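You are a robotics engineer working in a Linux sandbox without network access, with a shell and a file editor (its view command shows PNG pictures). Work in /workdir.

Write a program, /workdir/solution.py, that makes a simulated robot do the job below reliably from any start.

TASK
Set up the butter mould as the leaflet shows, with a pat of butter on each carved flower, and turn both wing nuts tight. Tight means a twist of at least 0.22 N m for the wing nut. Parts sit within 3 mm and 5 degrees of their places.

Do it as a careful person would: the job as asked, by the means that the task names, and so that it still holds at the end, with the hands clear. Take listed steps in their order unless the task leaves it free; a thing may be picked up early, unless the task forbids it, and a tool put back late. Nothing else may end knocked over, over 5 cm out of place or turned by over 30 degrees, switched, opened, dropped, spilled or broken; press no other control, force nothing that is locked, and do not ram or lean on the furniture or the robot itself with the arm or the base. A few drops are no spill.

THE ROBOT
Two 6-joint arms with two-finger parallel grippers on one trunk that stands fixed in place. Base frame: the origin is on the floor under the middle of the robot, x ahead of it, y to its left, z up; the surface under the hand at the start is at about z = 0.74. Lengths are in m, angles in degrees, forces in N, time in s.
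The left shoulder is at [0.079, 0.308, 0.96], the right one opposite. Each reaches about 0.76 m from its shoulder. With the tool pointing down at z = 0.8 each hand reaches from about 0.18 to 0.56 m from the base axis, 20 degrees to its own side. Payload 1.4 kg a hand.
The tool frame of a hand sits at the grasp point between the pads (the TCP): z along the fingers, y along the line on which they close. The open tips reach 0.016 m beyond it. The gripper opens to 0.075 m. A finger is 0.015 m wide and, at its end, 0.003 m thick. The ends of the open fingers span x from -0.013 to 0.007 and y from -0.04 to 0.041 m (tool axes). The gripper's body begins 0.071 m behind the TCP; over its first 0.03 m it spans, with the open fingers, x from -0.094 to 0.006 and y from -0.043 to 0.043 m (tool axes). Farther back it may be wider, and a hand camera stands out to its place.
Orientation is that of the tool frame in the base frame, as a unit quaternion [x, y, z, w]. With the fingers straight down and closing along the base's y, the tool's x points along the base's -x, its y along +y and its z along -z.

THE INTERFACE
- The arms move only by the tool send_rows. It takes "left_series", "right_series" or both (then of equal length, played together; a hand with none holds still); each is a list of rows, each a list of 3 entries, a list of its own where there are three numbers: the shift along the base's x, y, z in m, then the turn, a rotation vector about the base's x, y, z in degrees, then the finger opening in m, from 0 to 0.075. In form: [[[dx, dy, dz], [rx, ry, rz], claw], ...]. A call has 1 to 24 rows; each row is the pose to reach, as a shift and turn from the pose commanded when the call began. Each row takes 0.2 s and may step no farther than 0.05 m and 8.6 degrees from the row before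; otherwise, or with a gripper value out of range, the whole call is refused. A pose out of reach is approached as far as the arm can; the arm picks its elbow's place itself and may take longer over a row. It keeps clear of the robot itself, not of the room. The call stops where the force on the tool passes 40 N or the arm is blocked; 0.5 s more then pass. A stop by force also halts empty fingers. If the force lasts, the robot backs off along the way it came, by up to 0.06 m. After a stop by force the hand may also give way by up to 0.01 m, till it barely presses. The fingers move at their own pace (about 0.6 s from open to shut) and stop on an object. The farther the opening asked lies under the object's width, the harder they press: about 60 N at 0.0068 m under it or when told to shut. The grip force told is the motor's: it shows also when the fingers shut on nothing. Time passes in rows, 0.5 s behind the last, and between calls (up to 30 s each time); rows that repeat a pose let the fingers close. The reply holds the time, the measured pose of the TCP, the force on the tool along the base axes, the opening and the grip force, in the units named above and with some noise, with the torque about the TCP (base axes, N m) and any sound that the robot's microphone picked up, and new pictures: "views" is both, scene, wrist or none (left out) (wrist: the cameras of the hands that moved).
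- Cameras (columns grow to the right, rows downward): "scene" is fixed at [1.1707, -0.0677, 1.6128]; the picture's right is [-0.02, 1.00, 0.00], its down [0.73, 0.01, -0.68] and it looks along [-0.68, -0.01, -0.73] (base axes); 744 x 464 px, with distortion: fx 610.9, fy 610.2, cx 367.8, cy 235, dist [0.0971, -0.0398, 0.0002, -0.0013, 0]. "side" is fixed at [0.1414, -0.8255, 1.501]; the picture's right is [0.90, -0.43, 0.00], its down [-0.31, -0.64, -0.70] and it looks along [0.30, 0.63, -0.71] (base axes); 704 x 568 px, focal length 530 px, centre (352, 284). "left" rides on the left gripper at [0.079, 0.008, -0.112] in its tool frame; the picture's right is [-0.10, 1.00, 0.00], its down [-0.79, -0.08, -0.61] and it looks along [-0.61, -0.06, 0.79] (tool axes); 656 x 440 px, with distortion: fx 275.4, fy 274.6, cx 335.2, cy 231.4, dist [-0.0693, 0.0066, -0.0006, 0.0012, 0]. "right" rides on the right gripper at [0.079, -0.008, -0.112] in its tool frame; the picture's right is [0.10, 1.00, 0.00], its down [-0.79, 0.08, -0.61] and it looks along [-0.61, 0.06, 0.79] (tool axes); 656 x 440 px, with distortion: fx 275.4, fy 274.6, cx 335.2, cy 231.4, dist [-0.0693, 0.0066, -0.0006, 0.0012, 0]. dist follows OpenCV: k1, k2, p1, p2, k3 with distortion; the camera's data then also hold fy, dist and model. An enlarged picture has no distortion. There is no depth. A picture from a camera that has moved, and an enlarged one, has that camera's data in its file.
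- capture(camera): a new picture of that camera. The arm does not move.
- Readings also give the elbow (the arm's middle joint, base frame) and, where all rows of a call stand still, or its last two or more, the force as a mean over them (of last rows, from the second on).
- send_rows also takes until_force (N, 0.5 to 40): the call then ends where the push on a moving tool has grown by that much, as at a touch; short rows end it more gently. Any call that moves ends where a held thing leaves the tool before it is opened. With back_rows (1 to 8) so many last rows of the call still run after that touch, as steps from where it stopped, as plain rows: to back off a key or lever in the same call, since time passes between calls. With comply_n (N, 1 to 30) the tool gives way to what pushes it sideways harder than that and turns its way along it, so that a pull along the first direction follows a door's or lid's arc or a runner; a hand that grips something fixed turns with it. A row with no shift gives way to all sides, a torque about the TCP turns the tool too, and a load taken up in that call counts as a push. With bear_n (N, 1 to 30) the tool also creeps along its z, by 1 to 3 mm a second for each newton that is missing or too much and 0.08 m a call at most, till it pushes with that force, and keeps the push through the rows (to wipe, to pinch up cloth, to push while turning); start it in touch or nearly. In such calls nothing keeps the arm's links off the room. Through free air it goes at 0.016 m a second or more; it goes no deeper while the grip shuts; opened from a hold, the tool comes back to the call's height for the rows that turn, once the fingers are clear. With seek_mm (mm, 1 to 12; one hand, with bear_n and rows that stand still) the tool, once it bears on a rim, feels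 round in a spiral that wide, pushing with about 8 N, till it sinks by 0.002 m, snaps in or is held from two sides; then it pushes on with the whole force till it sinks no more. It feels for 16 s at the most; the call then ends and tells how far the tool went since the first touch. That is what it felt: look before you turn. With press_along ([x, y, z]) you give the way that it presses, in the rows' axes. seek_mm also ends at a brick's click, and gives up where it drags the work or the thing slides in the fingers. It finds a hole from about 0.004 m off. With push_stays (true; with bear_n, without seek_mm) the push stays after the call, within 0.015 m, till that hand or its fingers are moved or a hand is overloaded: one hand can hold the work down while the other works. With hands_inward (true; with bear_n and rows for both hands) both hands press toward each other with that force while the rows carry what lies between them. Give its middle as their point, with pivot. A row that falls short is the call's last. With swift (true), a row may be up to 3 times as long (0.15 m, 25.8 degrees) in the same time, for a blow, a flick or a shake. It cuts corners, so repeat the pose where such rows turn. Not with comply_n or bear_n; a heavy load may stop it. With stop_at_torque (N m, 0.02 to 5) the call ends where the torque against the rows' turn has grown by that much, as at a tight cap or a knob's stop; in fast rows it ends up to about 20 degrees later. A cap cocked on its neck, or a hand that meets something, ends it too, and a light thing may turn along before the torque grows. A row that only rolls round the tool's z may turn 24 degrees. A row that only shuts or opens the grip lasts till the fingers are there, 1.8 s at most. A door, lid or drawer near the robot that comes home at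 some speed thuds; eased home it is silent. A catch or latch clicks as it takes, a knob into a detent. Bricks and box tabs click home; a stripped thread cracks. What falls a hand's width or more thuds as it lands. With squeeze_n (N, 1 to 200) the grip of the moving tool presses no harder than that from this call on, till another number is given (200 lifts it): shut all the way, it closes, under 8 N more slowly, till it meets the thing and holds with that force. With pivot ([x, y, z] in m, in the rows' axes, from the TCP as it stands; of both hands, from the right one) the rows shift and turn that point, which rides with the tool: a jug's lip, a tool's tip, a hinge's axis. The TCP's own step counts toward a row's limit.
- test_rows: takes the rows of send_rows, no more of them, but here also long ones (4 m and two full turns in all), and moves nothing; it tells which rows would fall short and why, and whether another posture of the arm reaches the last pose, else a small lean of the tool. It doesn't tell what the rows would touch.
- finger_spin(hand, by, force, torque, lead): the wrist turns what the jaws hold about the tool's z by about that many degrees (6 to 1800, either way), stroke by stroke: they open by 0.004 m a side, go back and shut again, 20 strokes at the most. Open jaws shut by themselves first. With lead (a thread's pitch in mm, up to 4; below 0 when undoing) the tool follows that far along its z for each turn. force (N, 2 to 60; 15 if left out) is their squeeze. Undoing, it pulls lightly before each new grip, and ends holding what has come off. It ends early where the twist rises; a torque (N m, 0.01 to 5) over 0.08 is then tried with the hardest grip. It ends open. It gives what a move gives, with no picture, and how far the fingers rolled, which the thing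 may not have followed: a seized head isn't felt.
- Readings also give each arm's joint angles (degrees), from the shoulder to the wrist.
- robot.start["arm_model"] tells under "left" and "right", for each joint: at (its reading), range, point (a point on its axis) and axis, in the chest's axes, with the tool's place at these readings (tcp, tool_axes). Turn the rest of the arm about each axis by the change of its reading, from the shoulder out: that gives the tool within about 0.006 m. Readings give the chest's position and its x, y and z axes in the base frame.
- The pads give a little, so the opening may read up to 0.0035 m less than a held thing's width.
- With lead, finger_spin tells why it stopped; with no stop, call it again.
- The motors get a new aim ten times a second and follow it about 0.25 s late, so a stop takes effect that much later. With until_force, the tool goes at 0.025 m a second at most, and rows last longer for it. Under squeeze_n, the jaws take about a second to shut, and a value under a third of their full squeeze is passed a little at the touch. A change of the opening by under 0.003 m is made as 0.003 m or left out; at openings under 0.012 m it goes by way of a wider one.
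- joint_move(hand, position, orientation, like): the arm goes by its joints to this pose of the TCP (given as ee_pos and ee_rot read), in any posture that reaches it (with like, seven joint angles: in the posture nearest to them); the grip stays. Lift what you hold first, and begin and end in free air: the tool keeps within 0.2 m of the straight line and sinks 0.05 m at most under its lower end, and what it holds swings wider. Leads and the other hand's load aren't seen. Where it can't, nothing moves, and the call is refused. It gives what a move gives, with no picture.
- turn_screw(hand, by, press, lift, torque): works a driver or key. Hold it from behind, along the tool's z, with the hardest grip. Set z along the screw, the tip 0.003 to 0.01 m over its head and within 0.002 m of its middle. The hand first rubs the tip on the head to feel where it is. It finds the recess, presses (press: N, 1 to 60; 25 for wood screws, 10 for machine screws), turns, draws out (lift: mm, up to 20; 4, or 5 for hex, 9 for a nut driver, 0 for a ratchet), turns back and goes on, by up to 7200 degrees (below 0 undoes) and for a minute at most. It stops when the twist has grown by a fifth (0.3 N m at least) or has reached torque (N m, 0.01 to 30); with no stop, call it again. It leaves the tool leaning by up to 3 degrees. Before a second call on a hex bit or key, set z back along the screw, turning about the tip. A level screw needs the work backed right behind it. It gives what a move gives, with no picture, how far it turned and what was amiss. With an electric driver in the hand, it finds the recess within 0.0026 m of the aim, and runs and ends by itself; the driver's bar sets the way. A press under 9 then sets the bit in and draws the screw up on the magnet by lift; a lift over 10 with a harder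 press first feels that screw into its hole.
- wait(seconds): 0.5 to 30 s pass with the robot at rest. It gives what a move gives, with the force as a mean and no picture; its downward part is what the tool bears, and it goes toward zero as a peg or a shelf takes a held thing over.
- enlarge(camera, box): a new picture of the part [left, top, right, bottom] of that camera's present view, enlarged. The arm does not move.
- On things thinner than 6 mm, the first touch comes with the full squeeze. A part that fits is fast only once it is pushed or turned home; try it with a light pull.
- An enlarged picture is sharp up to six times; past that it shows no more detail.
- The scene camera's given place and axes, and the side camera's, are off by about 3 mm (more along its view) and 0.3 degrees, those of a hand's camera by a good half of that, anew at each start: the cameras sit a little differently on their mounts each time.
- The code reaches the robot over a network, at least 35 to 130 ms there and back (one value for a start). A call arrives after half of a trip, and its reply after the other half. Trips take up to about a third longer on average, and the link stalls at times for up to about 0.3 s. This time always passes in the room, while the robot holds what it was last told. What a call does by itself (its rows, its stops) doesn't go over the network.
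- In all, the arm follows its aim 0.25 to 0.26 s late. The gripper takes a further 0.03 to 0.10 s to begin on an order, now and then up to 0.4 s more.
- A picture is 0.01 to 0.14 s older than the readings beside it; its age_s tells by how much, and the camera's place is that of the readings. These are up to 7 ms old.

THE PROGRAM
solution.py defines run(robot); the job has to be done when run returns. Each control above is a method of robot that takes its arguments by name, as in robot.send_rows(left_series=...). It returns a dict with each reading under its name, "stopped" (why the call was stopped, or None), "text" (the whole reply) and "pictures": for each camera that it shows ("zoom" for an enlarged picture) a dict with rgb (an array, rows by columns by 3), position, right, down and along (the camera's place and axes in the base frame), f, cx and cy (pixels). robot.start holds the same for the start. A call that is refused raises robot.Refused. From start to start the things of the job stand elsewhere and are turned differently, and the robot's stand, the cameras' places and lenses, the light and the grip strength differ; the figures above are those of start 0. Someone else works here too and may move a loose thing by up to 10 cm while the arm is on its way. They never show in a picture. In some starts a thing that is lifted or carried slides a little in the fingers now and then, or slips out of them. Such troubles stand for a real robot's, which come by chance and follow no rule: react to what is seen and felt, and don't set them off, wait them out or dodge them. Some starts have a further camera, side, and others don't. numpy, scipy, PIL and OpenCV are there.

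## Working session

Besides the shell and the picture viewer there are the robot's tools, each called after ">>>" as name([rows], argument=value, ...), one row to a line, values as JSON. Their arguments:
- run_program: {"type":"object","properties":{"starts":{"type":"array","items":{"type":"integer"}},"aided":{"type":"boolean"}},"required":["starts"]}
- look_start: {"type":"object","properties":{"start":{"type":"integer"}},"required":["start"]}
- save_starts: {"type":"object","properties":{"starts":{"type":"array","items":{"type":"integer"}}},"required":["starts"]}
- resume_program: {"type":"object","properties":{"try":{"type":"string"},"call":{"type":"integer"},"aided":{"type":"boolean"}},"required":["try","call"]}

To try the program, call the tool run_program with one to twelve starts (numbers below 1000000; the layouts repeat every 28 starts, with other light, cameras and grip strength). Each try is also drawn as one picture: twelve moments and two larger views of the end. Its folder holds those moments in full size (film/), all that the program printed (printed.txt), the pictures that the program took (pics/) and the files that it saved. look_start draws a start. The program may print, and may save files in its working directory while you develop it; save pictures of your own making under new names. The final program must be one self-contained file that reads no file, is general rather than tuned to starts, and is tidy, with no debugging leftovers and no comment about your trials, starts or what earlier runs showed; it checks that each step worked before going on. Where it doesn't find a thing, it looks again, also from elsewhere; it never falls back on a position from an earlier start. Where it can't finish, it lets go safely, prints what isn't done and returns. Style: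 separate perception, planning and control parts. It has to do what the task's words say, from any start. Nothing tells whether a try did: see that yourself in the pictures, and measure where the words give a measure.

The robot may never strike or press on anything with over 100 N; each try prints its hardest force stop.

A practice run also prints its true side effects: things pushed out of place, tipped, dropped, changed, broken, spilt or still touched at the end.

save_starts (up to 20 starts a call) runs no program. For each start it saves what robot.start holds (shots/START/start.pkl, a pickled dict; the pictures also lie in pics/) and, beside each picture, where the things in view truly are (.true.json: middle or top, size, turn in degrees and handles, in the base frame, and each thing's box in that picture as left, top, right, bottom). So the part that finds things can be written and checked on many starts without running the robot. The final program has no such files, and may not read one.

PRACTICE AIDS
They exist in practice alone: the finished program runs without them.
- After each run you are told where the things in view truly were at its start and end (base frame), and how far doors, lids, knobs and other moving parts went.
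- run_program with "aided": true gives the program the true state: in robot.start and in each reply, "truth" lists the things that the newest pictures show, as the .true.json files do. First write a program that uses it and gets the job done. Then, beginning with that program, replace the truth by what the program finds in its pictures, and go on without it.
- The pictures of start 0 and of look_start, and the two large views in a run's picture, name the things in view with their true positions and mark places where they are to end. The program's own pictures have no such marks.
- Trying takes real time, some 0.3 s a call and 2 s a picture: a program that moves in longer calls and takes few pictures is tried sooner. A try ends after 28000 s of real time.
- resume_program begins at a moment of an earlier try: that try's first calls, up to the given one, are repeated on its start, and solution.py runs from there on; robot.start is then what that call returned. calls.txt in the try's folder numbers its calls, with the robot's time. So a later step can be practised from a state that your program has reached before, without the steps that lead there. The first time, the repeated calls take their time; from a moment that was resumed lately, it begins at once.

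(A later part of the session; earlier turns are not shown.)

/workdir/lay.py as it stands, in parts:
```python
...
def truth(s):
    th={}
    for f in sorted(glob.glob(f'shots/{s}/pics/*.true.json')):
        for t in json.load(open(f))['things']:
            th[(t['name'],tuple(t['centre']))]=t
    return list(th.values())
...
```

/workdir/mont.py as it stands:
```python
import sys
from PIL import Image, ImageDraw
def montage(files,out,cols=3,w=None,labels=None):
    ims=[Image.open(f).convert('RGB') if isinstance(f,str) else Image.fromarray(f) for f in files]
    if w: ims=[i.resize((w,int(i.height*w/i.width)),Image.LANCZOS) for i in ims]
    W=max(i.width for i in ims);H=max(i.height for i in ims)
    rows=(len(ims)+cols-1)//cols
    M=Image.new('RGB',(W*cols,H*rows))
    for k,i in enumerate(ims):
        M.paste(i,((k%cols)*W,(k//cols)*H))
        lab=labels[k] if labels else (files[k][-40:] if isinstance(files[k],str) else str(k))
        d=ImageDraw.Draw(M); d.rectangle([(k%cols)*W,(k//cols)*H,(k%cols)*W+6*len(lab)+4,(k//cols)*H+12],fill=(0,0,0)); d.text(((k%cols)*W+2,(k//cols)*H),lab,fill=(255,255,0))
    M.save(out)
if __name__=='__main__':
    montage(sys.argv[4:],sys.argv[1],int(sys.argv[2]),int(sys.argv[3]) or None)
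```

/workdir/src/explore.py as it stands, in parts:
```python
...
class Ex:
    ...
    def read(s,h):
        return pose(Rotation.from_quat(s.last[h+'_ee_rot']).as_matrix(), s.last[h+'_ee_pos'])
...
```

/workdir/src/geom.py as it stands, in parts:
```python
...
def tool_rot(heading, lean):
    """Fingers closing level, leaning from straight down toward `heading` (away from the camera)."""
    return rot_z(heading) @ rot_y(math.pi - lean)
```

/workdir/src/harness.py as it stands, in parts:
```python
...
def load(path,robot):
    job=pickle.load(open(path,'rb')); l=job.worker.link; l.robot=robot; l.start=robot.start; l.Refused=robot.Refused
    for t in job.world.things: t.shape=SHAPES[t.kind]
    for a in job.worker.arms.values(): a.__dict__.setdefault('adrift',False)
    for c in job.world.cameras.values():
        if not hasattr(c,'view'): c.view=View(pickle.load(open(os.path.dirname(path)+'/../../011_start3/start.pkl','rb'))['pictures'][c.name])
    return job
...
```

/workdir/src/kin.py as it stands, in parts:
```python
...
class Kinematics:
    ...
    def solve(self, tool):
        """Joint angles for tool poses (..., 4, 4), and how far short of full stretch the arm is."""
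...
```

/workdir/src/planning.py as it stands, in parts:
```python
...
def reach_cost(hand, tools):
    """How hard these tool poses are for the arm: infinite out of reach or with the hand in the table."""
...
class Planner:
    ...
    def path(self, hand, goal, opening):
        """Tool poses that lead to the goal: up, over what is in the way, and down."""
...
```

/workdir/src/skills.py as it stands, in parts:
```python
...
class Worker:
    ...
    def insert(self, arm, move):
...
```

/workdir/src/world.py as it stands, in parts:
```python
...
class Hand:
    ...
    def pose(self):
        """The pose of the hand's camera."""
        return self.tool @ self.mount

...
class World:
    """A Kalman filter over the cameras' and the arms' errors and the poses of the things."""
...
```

View /workdir/v/a.png

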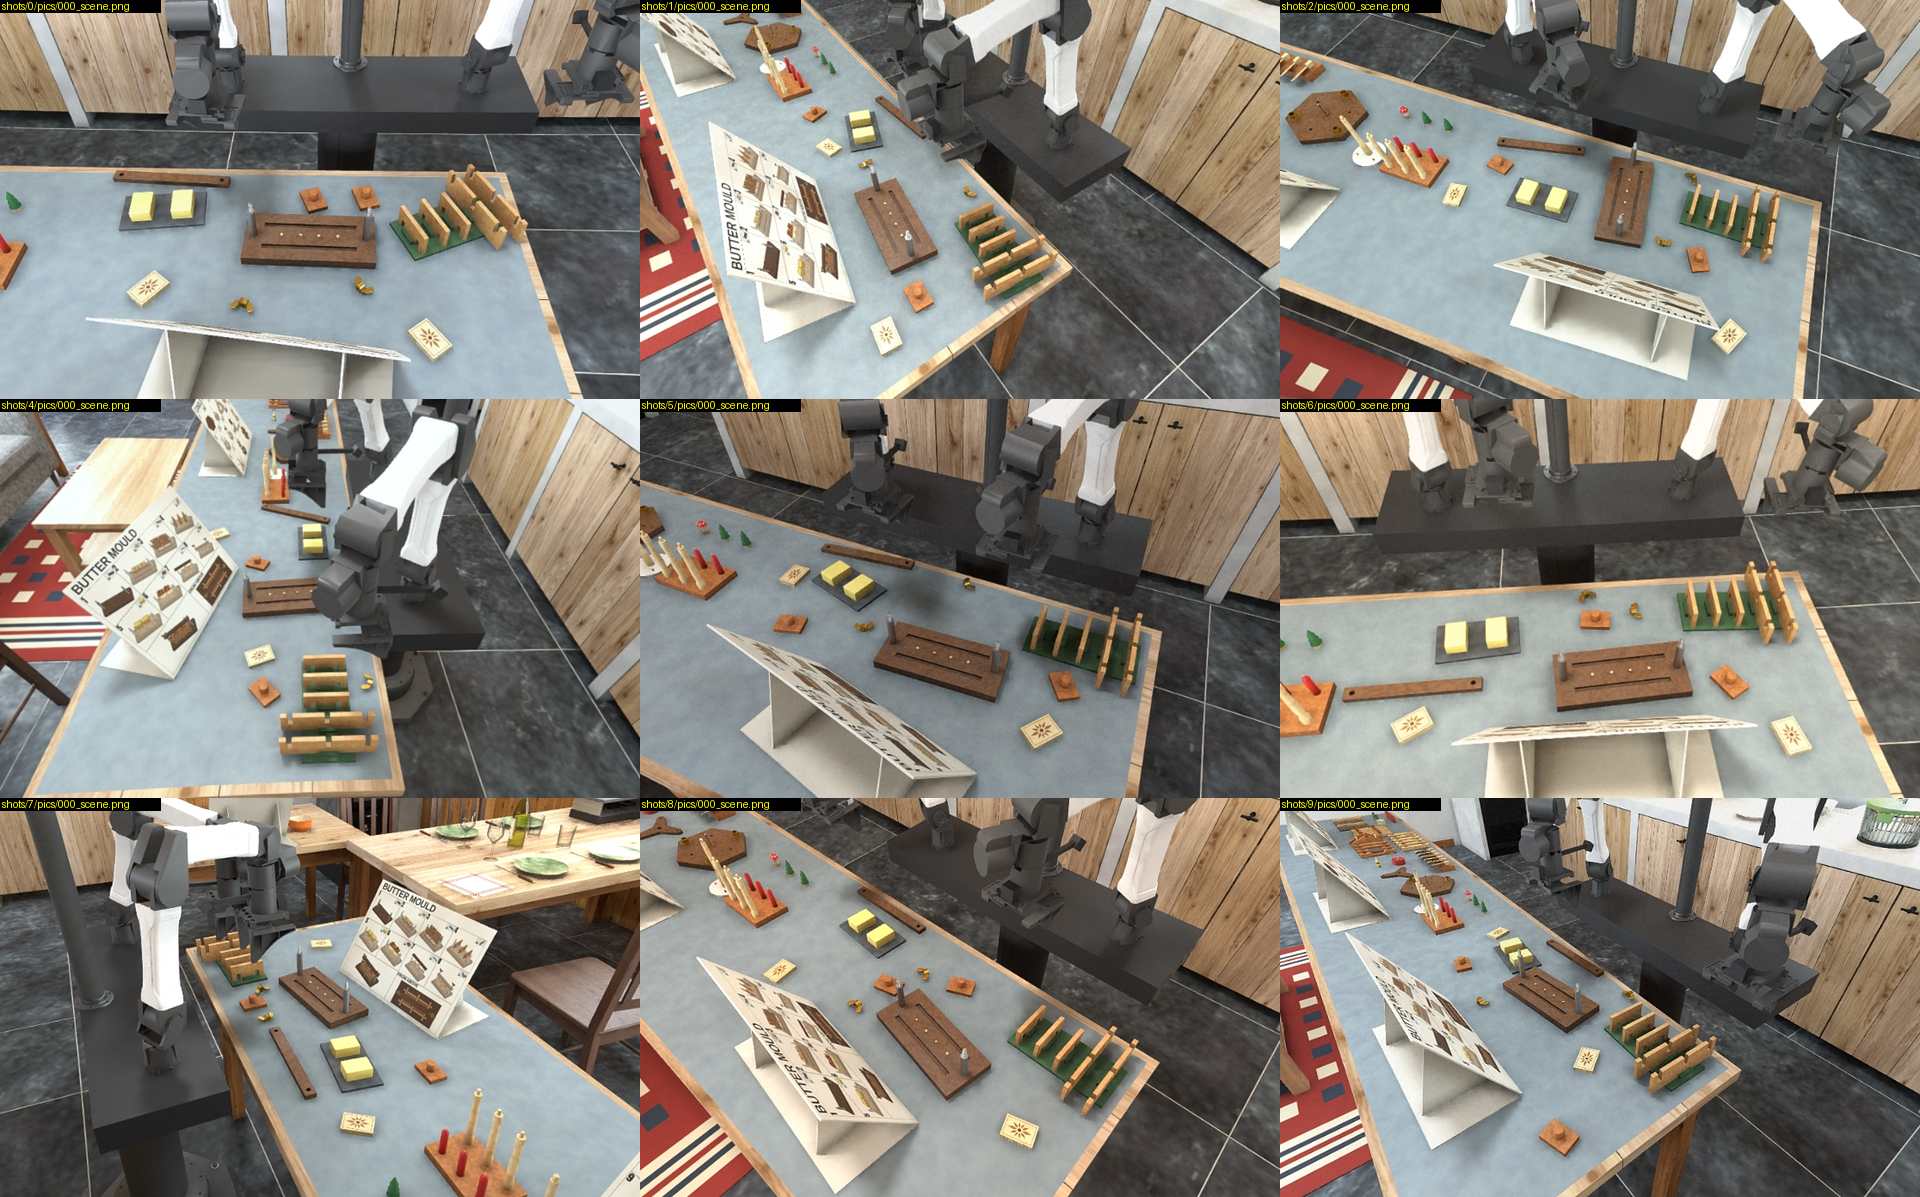

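View /workdir/v/b.png

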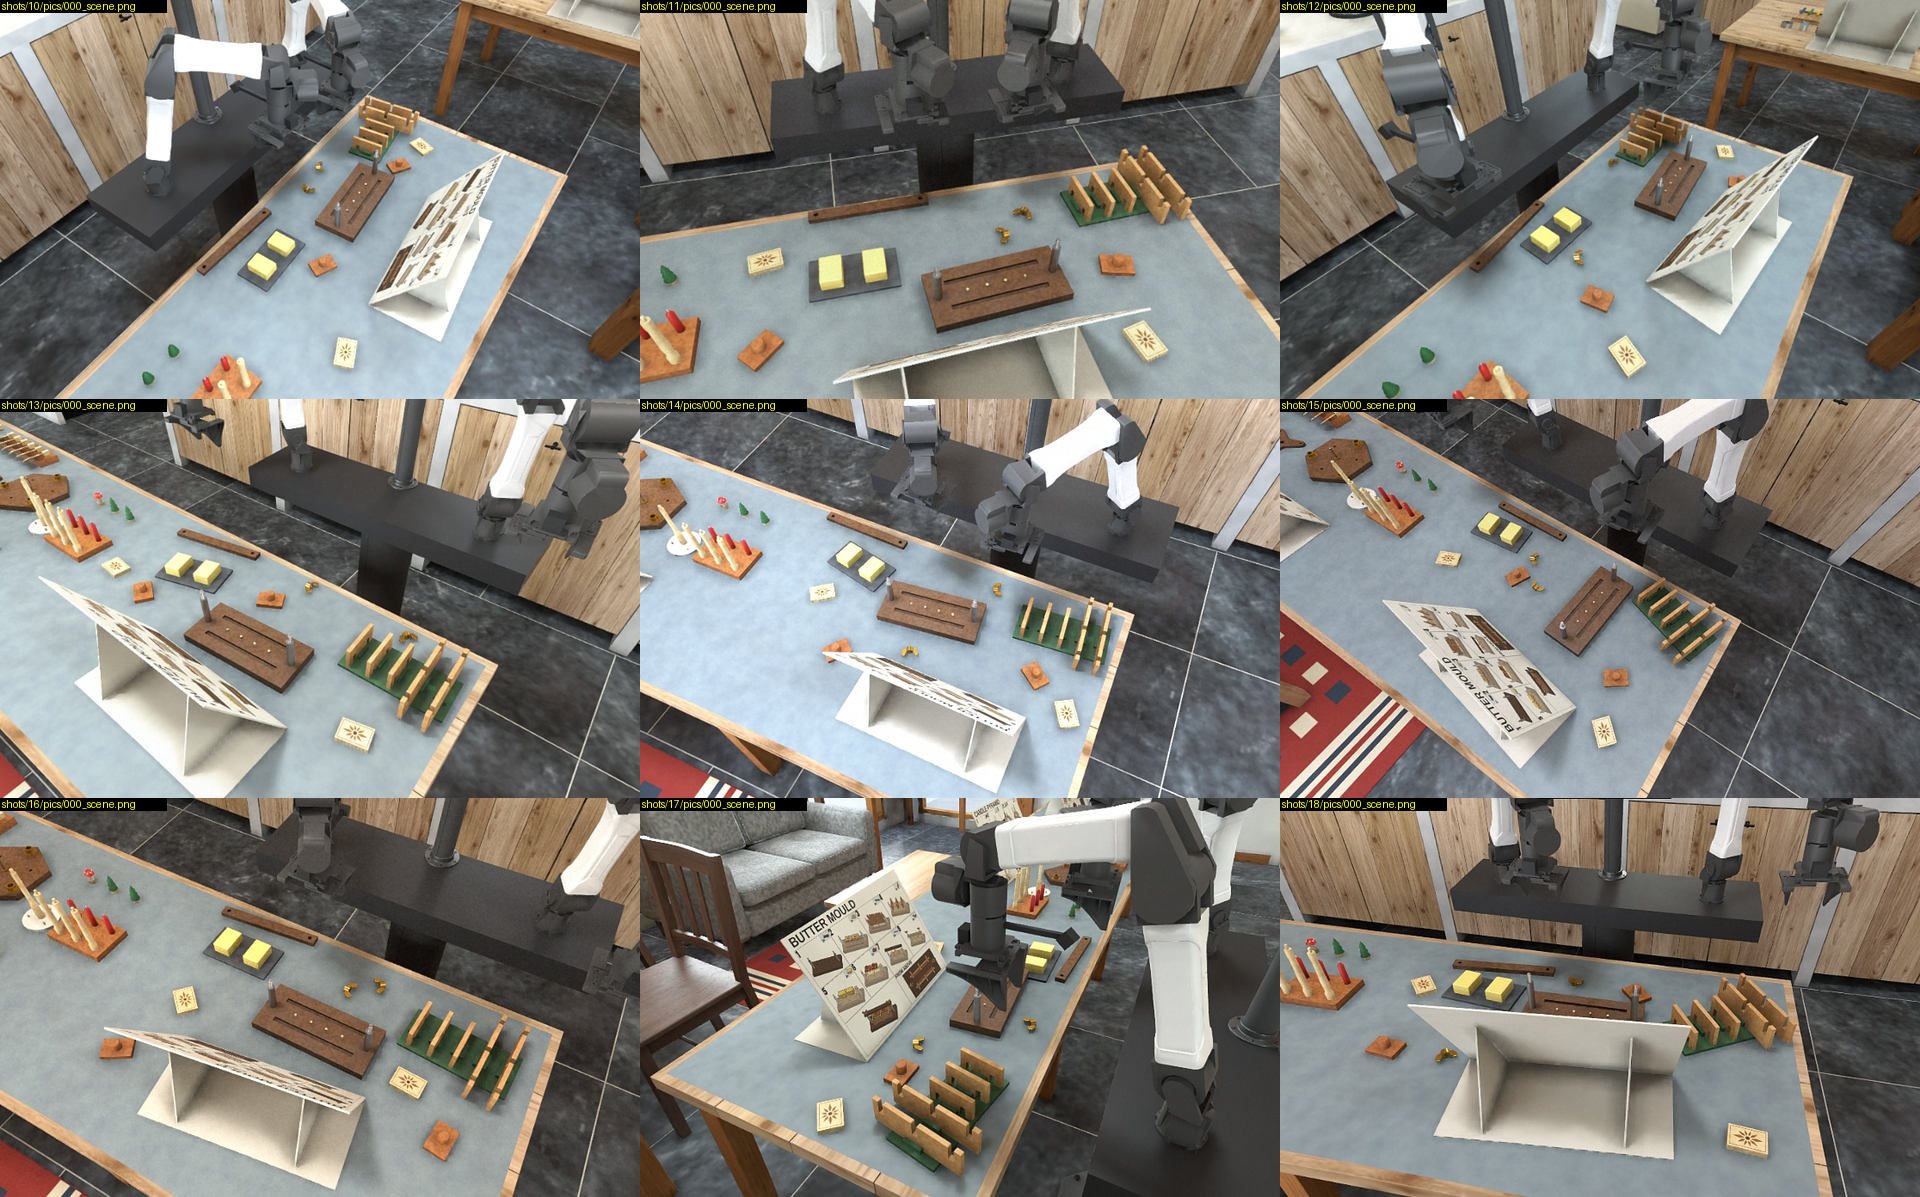

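```bash
cd /workdir; python mont.py v/a.png 3 600 $(for s in 0 11 18; do ls shots/$s/pics/*left.png shots/$s/pics/*right.png shots/$s/pics/*side.png; done); cat lay.py; python - <<'E'
import sys; sys.path.insert(0,'/workdir')
from lay import *
import numpy as np, collections
d=collections.defaultdict(list)
for s in range(20):
    for t in truth(s): d[t['name']].append(t['centre'][:2])
for k,v in d.items():
    v=np.array(v); print(k,len(v),v.min(0),v.max(0))
E
```

```text
import json,glob,pickle,numpy as np,sys
def truth(s):
    th={}
    for f in sorted(glob.glob(f'shots/{s}/pics/*.true.json')):
        for t in json.load(open(f))['things']:
            th[(t['name'],tuple(t['centre']))]=t
    return list(th.values())
if __name__=='__main__':
  for s in range(20):
    d=pickle.load(open(f'shots/{s}/start.pkl','rb'))
    print('==',s,'cams',list(d['pictures']), 'scene',d['pictures']['scene']['position'], d['pictures']['scene']['f'], d['pictures']['scene']['rgb'].shape,'hand f',d['pictures']['left']['f'],d['pictures']['left']['rgb'].shape,'chest',d['chest position'], d['left_ee_pos'], d['right_ee_pos'])
    th=sorted(truth(s),key=lambda t:t['name'])
    print('; '.join(f"{t['name']} {t['centre'][0]:.2f},{t['centre'][1]:.2f},{t['centre'][2]:.3f} y{t['yaw']:.0f}"+(f" t{t['tilt']}" if t['tilt'] else '') for t in th if t['name'] not in('cross board','long side')))
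mould base 20 [ 0.371 -0.093] [0.638 0.208]
long side 40 [0.285 0.259] [0.497 0.645]
cross board 60 [0.285 0.122] [0.518 0.545]
carved plate 40 [ 0.383 -0.516] [0.764 0.5  ]
butter pat 40 [ 0.275 -0.462] [ 0.548 -0.018]
pressing block 40 [ 0.338 -0.492] [0.757 0.504]
press bar 20 [ 0.223 -0.421] [ 0.513 -0.144]
wing nut 40 [ 0.183 -0.275] [0.685 0.486]
butter slate 7 [ 0.291 -0.419] [ 0.496 -0.072]
board stand 10 [0.311 0.242] [0.422 0.44 ]
little fir 3 [ 0.38 -0.64] [ 0.48 -0.59]
```

View /workdir/v/a.png

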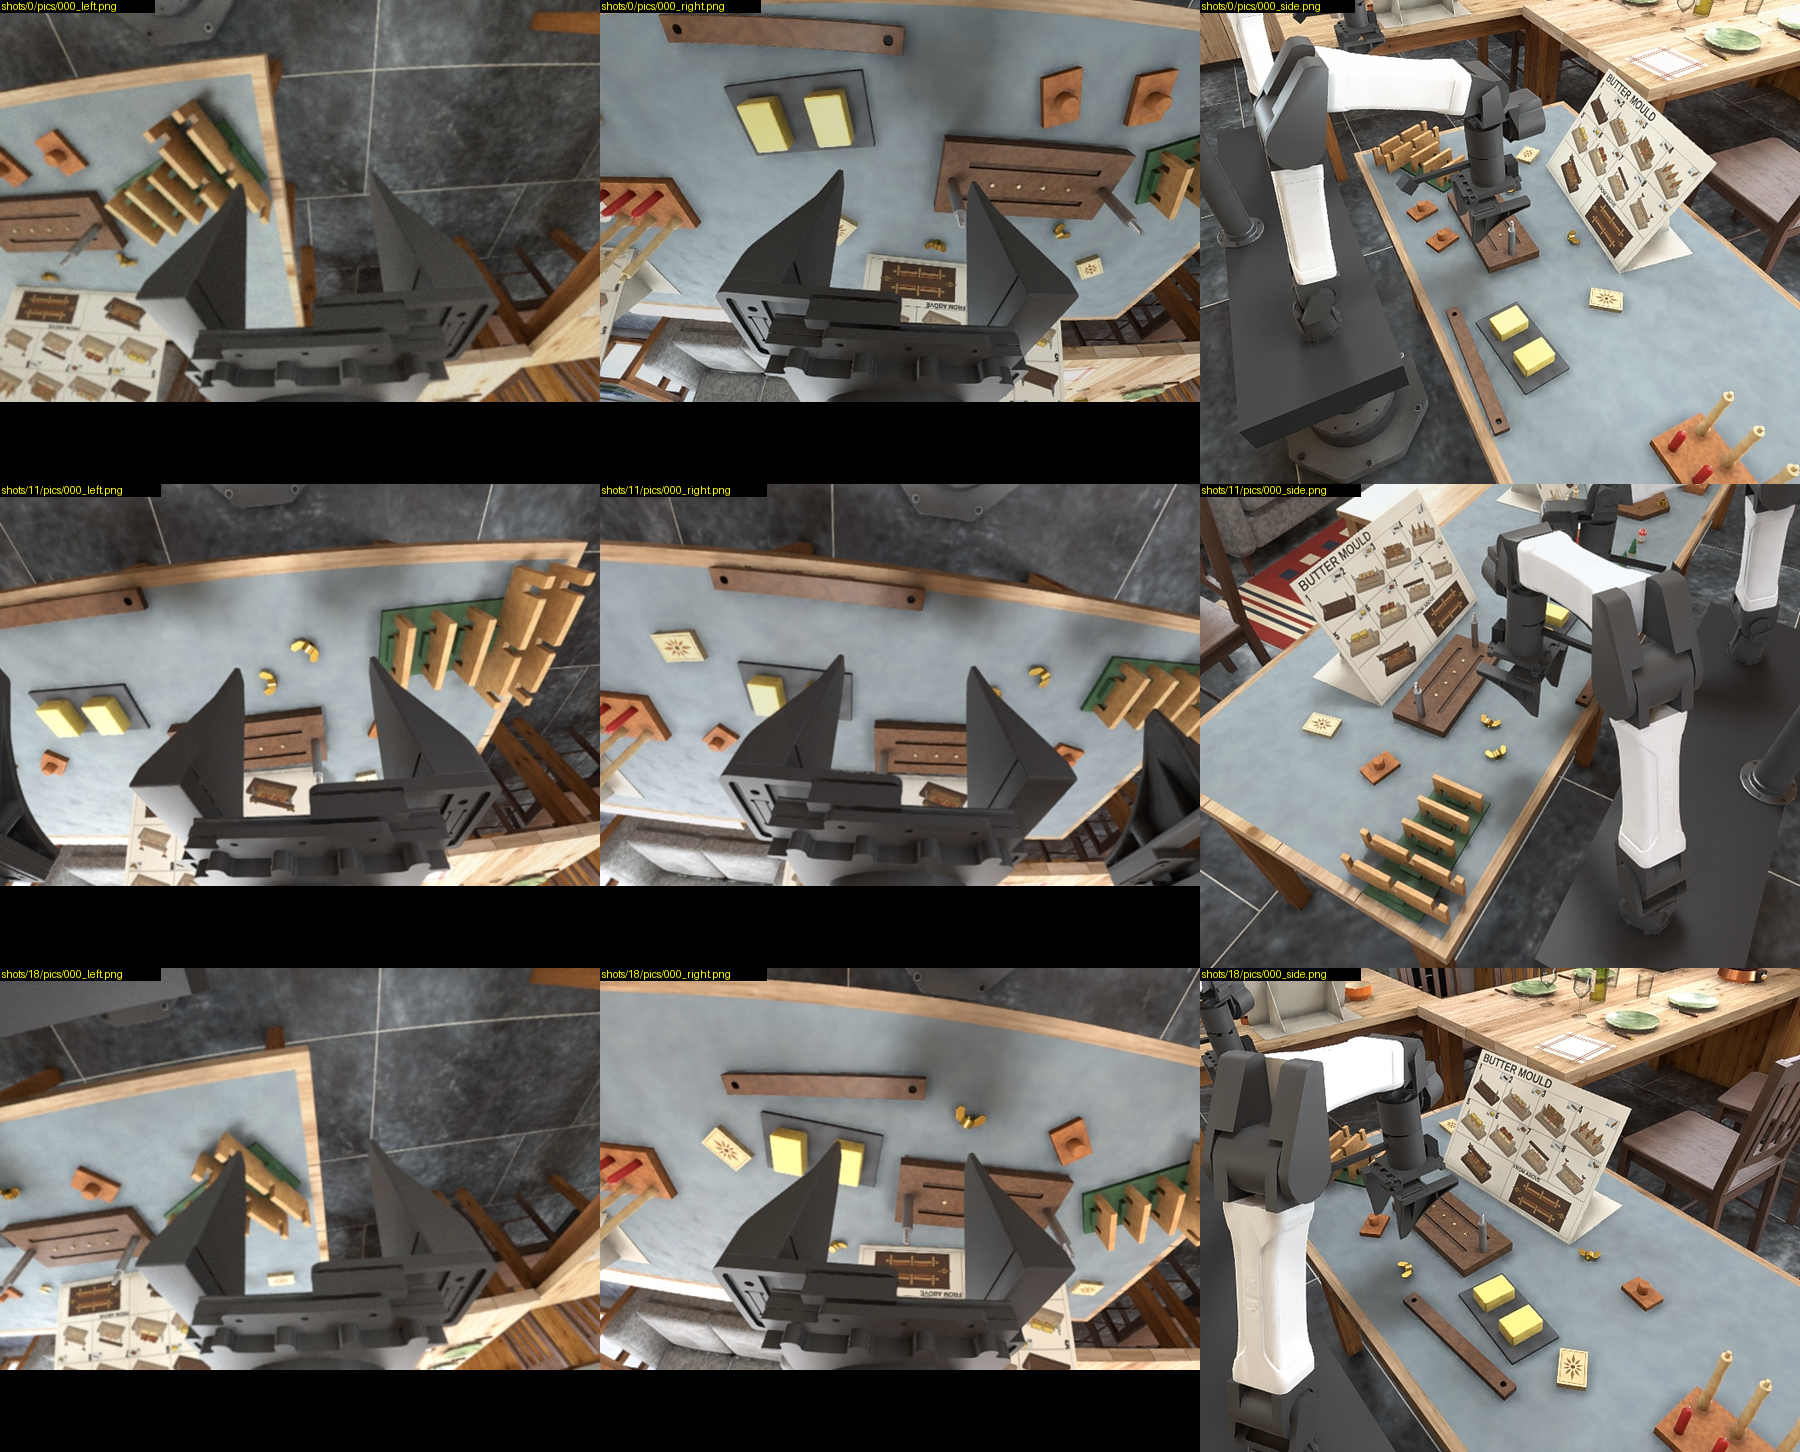

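```bash
cd /workdir; du -sh runs; df -h /workdir | tail -1; cat > solution.py <<'E'
import sys; sys.path.insert(0,'/workdir/src')
from harness import *
import harness; harness.REC=False
LOOKOUTS = [(0.31, 0.20, 0, -10), (0.42, 0.14, -10, 18), (0.42, 0.44, 5, 15), (0.29, 0.45, 20, -8)]
def run(robot):
    log=[]
    class L:
        def send_rows(s,**k):
            r=robot.send_rows(**k); log.append(('send',r)); return r
    w=World(robot.start)
    arms={n:Arm(L(),w,n) for n in w.hands}
    def look_pose(side,x,y,h,l): return pose(tool_rot(side*h*DEG,l*DEG),(x,side*y,1.05))
    for n,side in (('left',1),('right',-1)): arms[n].go([look_pose(side,*LOOKOUTS[-1])])
    for c in w.cameras: log.append(('cap',robot.capture(camera=c)))
    for n,side in (('left',1),('right',-1)):
        for p in LOOKOUTS: arms[n].go([look_pose(side,*p)],look=True)
    pickle.dump((robot.start,log),open('survey.pkl','wb'))
E
python - <<'E'
import sys; sys.path.insert(0,'/workdir/src')
from harness import *
w=World(pickle.load(open('/workdir/shots/0/start.pkl','rb')))
for x,y,h,l in [(0.31, 0.20, 0, -10), (0.42, 0.14, -10, 18), (0.42, 0.44, 5, 15), (0.29, 0.45, 20, -8)]:
    T=pose(tool_rot(h*DEG,l*DEG),(x,y,1.05)); H=w.hands['left']; print(reach_cost(H,T[None]),H.kin.solve(T)[0]/DEG)
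E
```

```text
2.6G	runs
/dev/vda        252G  4.5G   77G   6% /
[inf] [-17.2  19.3  54.6 115.6  -2.9 -17. ]
[1.2] [-24.3  24.   44.9  93.7   4.4 -13.6]
[inf] [21.3 25.6 42.2 97.8 -4.2 15.8]
[inf] [ 30.6  19.6  53.5 114.7   1.5  10.5]
```

```bash
cd /workdir; python - <<'E'
import sys; sys.path.insert(0,'/workdir/src')
from harness import *
w=World(pickle.load(open('/workdir/shots/0/start.pkl','rb')))
H=w.hands['left']; print(H.kin.foot)
for x,y,z,h,l in [(0.27, 0.22,.98, -15, 0),(0.27, 0.22,1.0, -15, 0),(0.30, 0.20,1.0, -25, 2), (0.42, 0.14,1.03, -15, 18), (0.42, 0.44,1.03, 10, 18), (0.25, 0.46,.98, 29, 0),(0.27,.46,1.0,29,2)]:
    T=pose(tool_rot(h*DEG,l*DEG),(x,y,z));  print(reach_cost(H,T[None]),H.kin.solve(T)[0]/DEG)
for s in range(20):
    st=pickle.load(open(f'/workdir/shots/{s}/start.pkl','rb')); print(s,st['chest position'],st['left_ee_pos'],st['right_ee_pos'],st['pictures']['left']['f'],st['pictures']['left']['rgb'].shape[:2],st['pictures']['scene']['f'],st['pictures']['scene']['rgb'].shape[:2])
E
```

```text
[0.1 0.3 1. ]
[0.5] [-19.9  -0.8  91.7  89.1   0.   -4.9]
[1.2] [-19.9  -0.7  87.   93.7   0.   -4.9]
[1.] [-22.9   5.2  80.5  92.2  -0.1   2.1]
[0.4] [-24.2  22.   52.5  87.7   2.8  -8.7]
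[0.3] [21.5 20.1 55.2 87.1 -3.5 11. ]
[0.6] [38.4  4.3 86.4 89.3 -0.   9.4]
[1.] [36.3  6.1 79.6 92.3 -0.3  7.3]
0 [-0.0001, -0.0001, 0.9601] [0.2938, 0.4139, 0.9896] [0.3442, -0.2808, 0.9646] 275.4 (440, 656) 610.9 (464, 744)
1 [0.0001, -0.0, 0.96] [0.3469, 0.2713, 0.9698] [0.2711, -0.0247, 0.9694] 275.4 (440, 656) 434.9 (464, 744)
2 [-0.0, -0.0001, 0.9598] [0.2032, 0.5178, 0.9693] [0.2718, -0.027, 0.997] 275.4 (440, 656) 470.7 (464, 744)
3 [-0.0, 0.0001, 0.9599] [0.3066, 0.1306, 1.0034] [0.3208, -0.0883, 0.9641] 275.4 (440, 656) 514.3 (464, 744)
4 [-0.0, -0.0, 0.9601] [0.1868, 0.5271, 0.9691] [0.2731, 0.0076, 0.9687] 275.4 (440, 656) 435.4 (464, 744)
5 [0.0001, -0.0001, 0.9599] [0.3386, 0.2021, 0.9697] [0.3138, -0.1121, 0.9696] 275.4 (440, 656) 516.0 (464, 744)
6 [-0.0, -0.0002, 0.9599] [0.2408, 0.4871, 0.9616] [0.2522, -0.1021, 1.0223] 275.4 (440, 656) 593.0 (464, 744)
7 [0.0001, -0.0, 0.9601] [0.2664, 0.0574, 0.9657] [0.2917, -0.162, 1.0054] 275.4 (440, 656) 617.0 (464, 744)
8 [0.0002, -0.0001, 0.9599] [0.2887, 0.169, 1.0021] [0.2777, -0.4414, 0.9683] 275.4 (440, 656) 493.8 (464, 744)
9 [-0.0, -0.0, 0.96] [0.2683, 0.4556, 0.9638] [0.3093, -0.1309, 0.9665] 275.4 (440, 656) 426.9 (464, 744)
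10 [-0.0001, 0.0001, 0.9598] [0.2981, 0.1506, 0.9651] [0.2656, -0.0687, 0.9909] 275.4 (440, 656) 558.4 (464, 744)
11 [-0.0, -0.0, 0.96] [0.3215, 0.0899, 0.965] [0.3074, -0.1283, 0.9647] 275.4 (440, 656) 605.8 (464, 744)
12 [0.0001, -0.0001, 0.9599] [0.3499, 0.1877, 0.9708] [0.2674, -0.4532, 1.0102] 275.4 (440, 656) 419.6 (464, 744)
13 [-0.0001, -0.0, 0.9598] [0.2716, 0.4546, 1.0198] [0.2548, -0.4774, 0.9689] 275.4 (440, 656) 506.2 (464, 744)
14 [0.0, 0.0, 0.96] [0.3217, 0.0861, 0.9653] [0.297, -0.153, 1.0084] 275.4 (440, 656) 617.0 (464, 744)
15 [0.0001, 0.0001, 0.9598] [0.2906, 0.1626, 0.9981] [0.2843, -0.43, 1.0099] 275.4 (440, 656) 422.7 (464, 744)
16 [-0.0, -0.0001, 0.9598] [0.2819, 0.432, 0.9676] [0.2956, -0.1554, 0.9697] 275.4 (440, 656) 575.6 (464, 744)
17 [0.0, 0.0, 0.96] [0.3584, 0.2252, 0.9697] [0.2608, -0.0823, 1.0007] 275.4 (440, 656) 504.2 (464, 744)
18 [-0.0, -0.0, 0.96] [0.2509, 0.481, 0.9636] [0.3196, -0.0943, 0.9645] 275.4 (440, 656) 544.8 (464, 744)
19 [0.0001, -0.0002, 0.9601] [0.2421, 0.4795, 1.0189] [0.3213, -0.0936, 0.9695] 275.4 (440, 656) 617.0 (464, 744)
```

```bash
cd /workdir; python - <<'E'
s=open('solution.py').read()
s=s.replace("[(0.31, 0.20, 0, -10), (0.42, 0.14, -10, 18), (0.42, 0.44, 5, 15), (0.29, 0.45, 20, -8)]","[(0.25, 0.21, 0.98, -18, 0), (0.42, 0.14, 1.03, -15, 18), (0.42, 0.44, 1.03, 10, 18), (0.25, 0.46, 0.98, 29, 0)]")
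s=s.replace("def look_pose(side,x,y,h,l): return pose(tool_rot(side*h*DEG,l*DEG),(x,side*y,1.05))","def look_pose(side,x,y,z,h,l): return pose(tool_rot(side*h*DEG,l*DEG),(x,side*y,z))")
open('solution.py','w').write(s)
E
```

```text
(no output)
```

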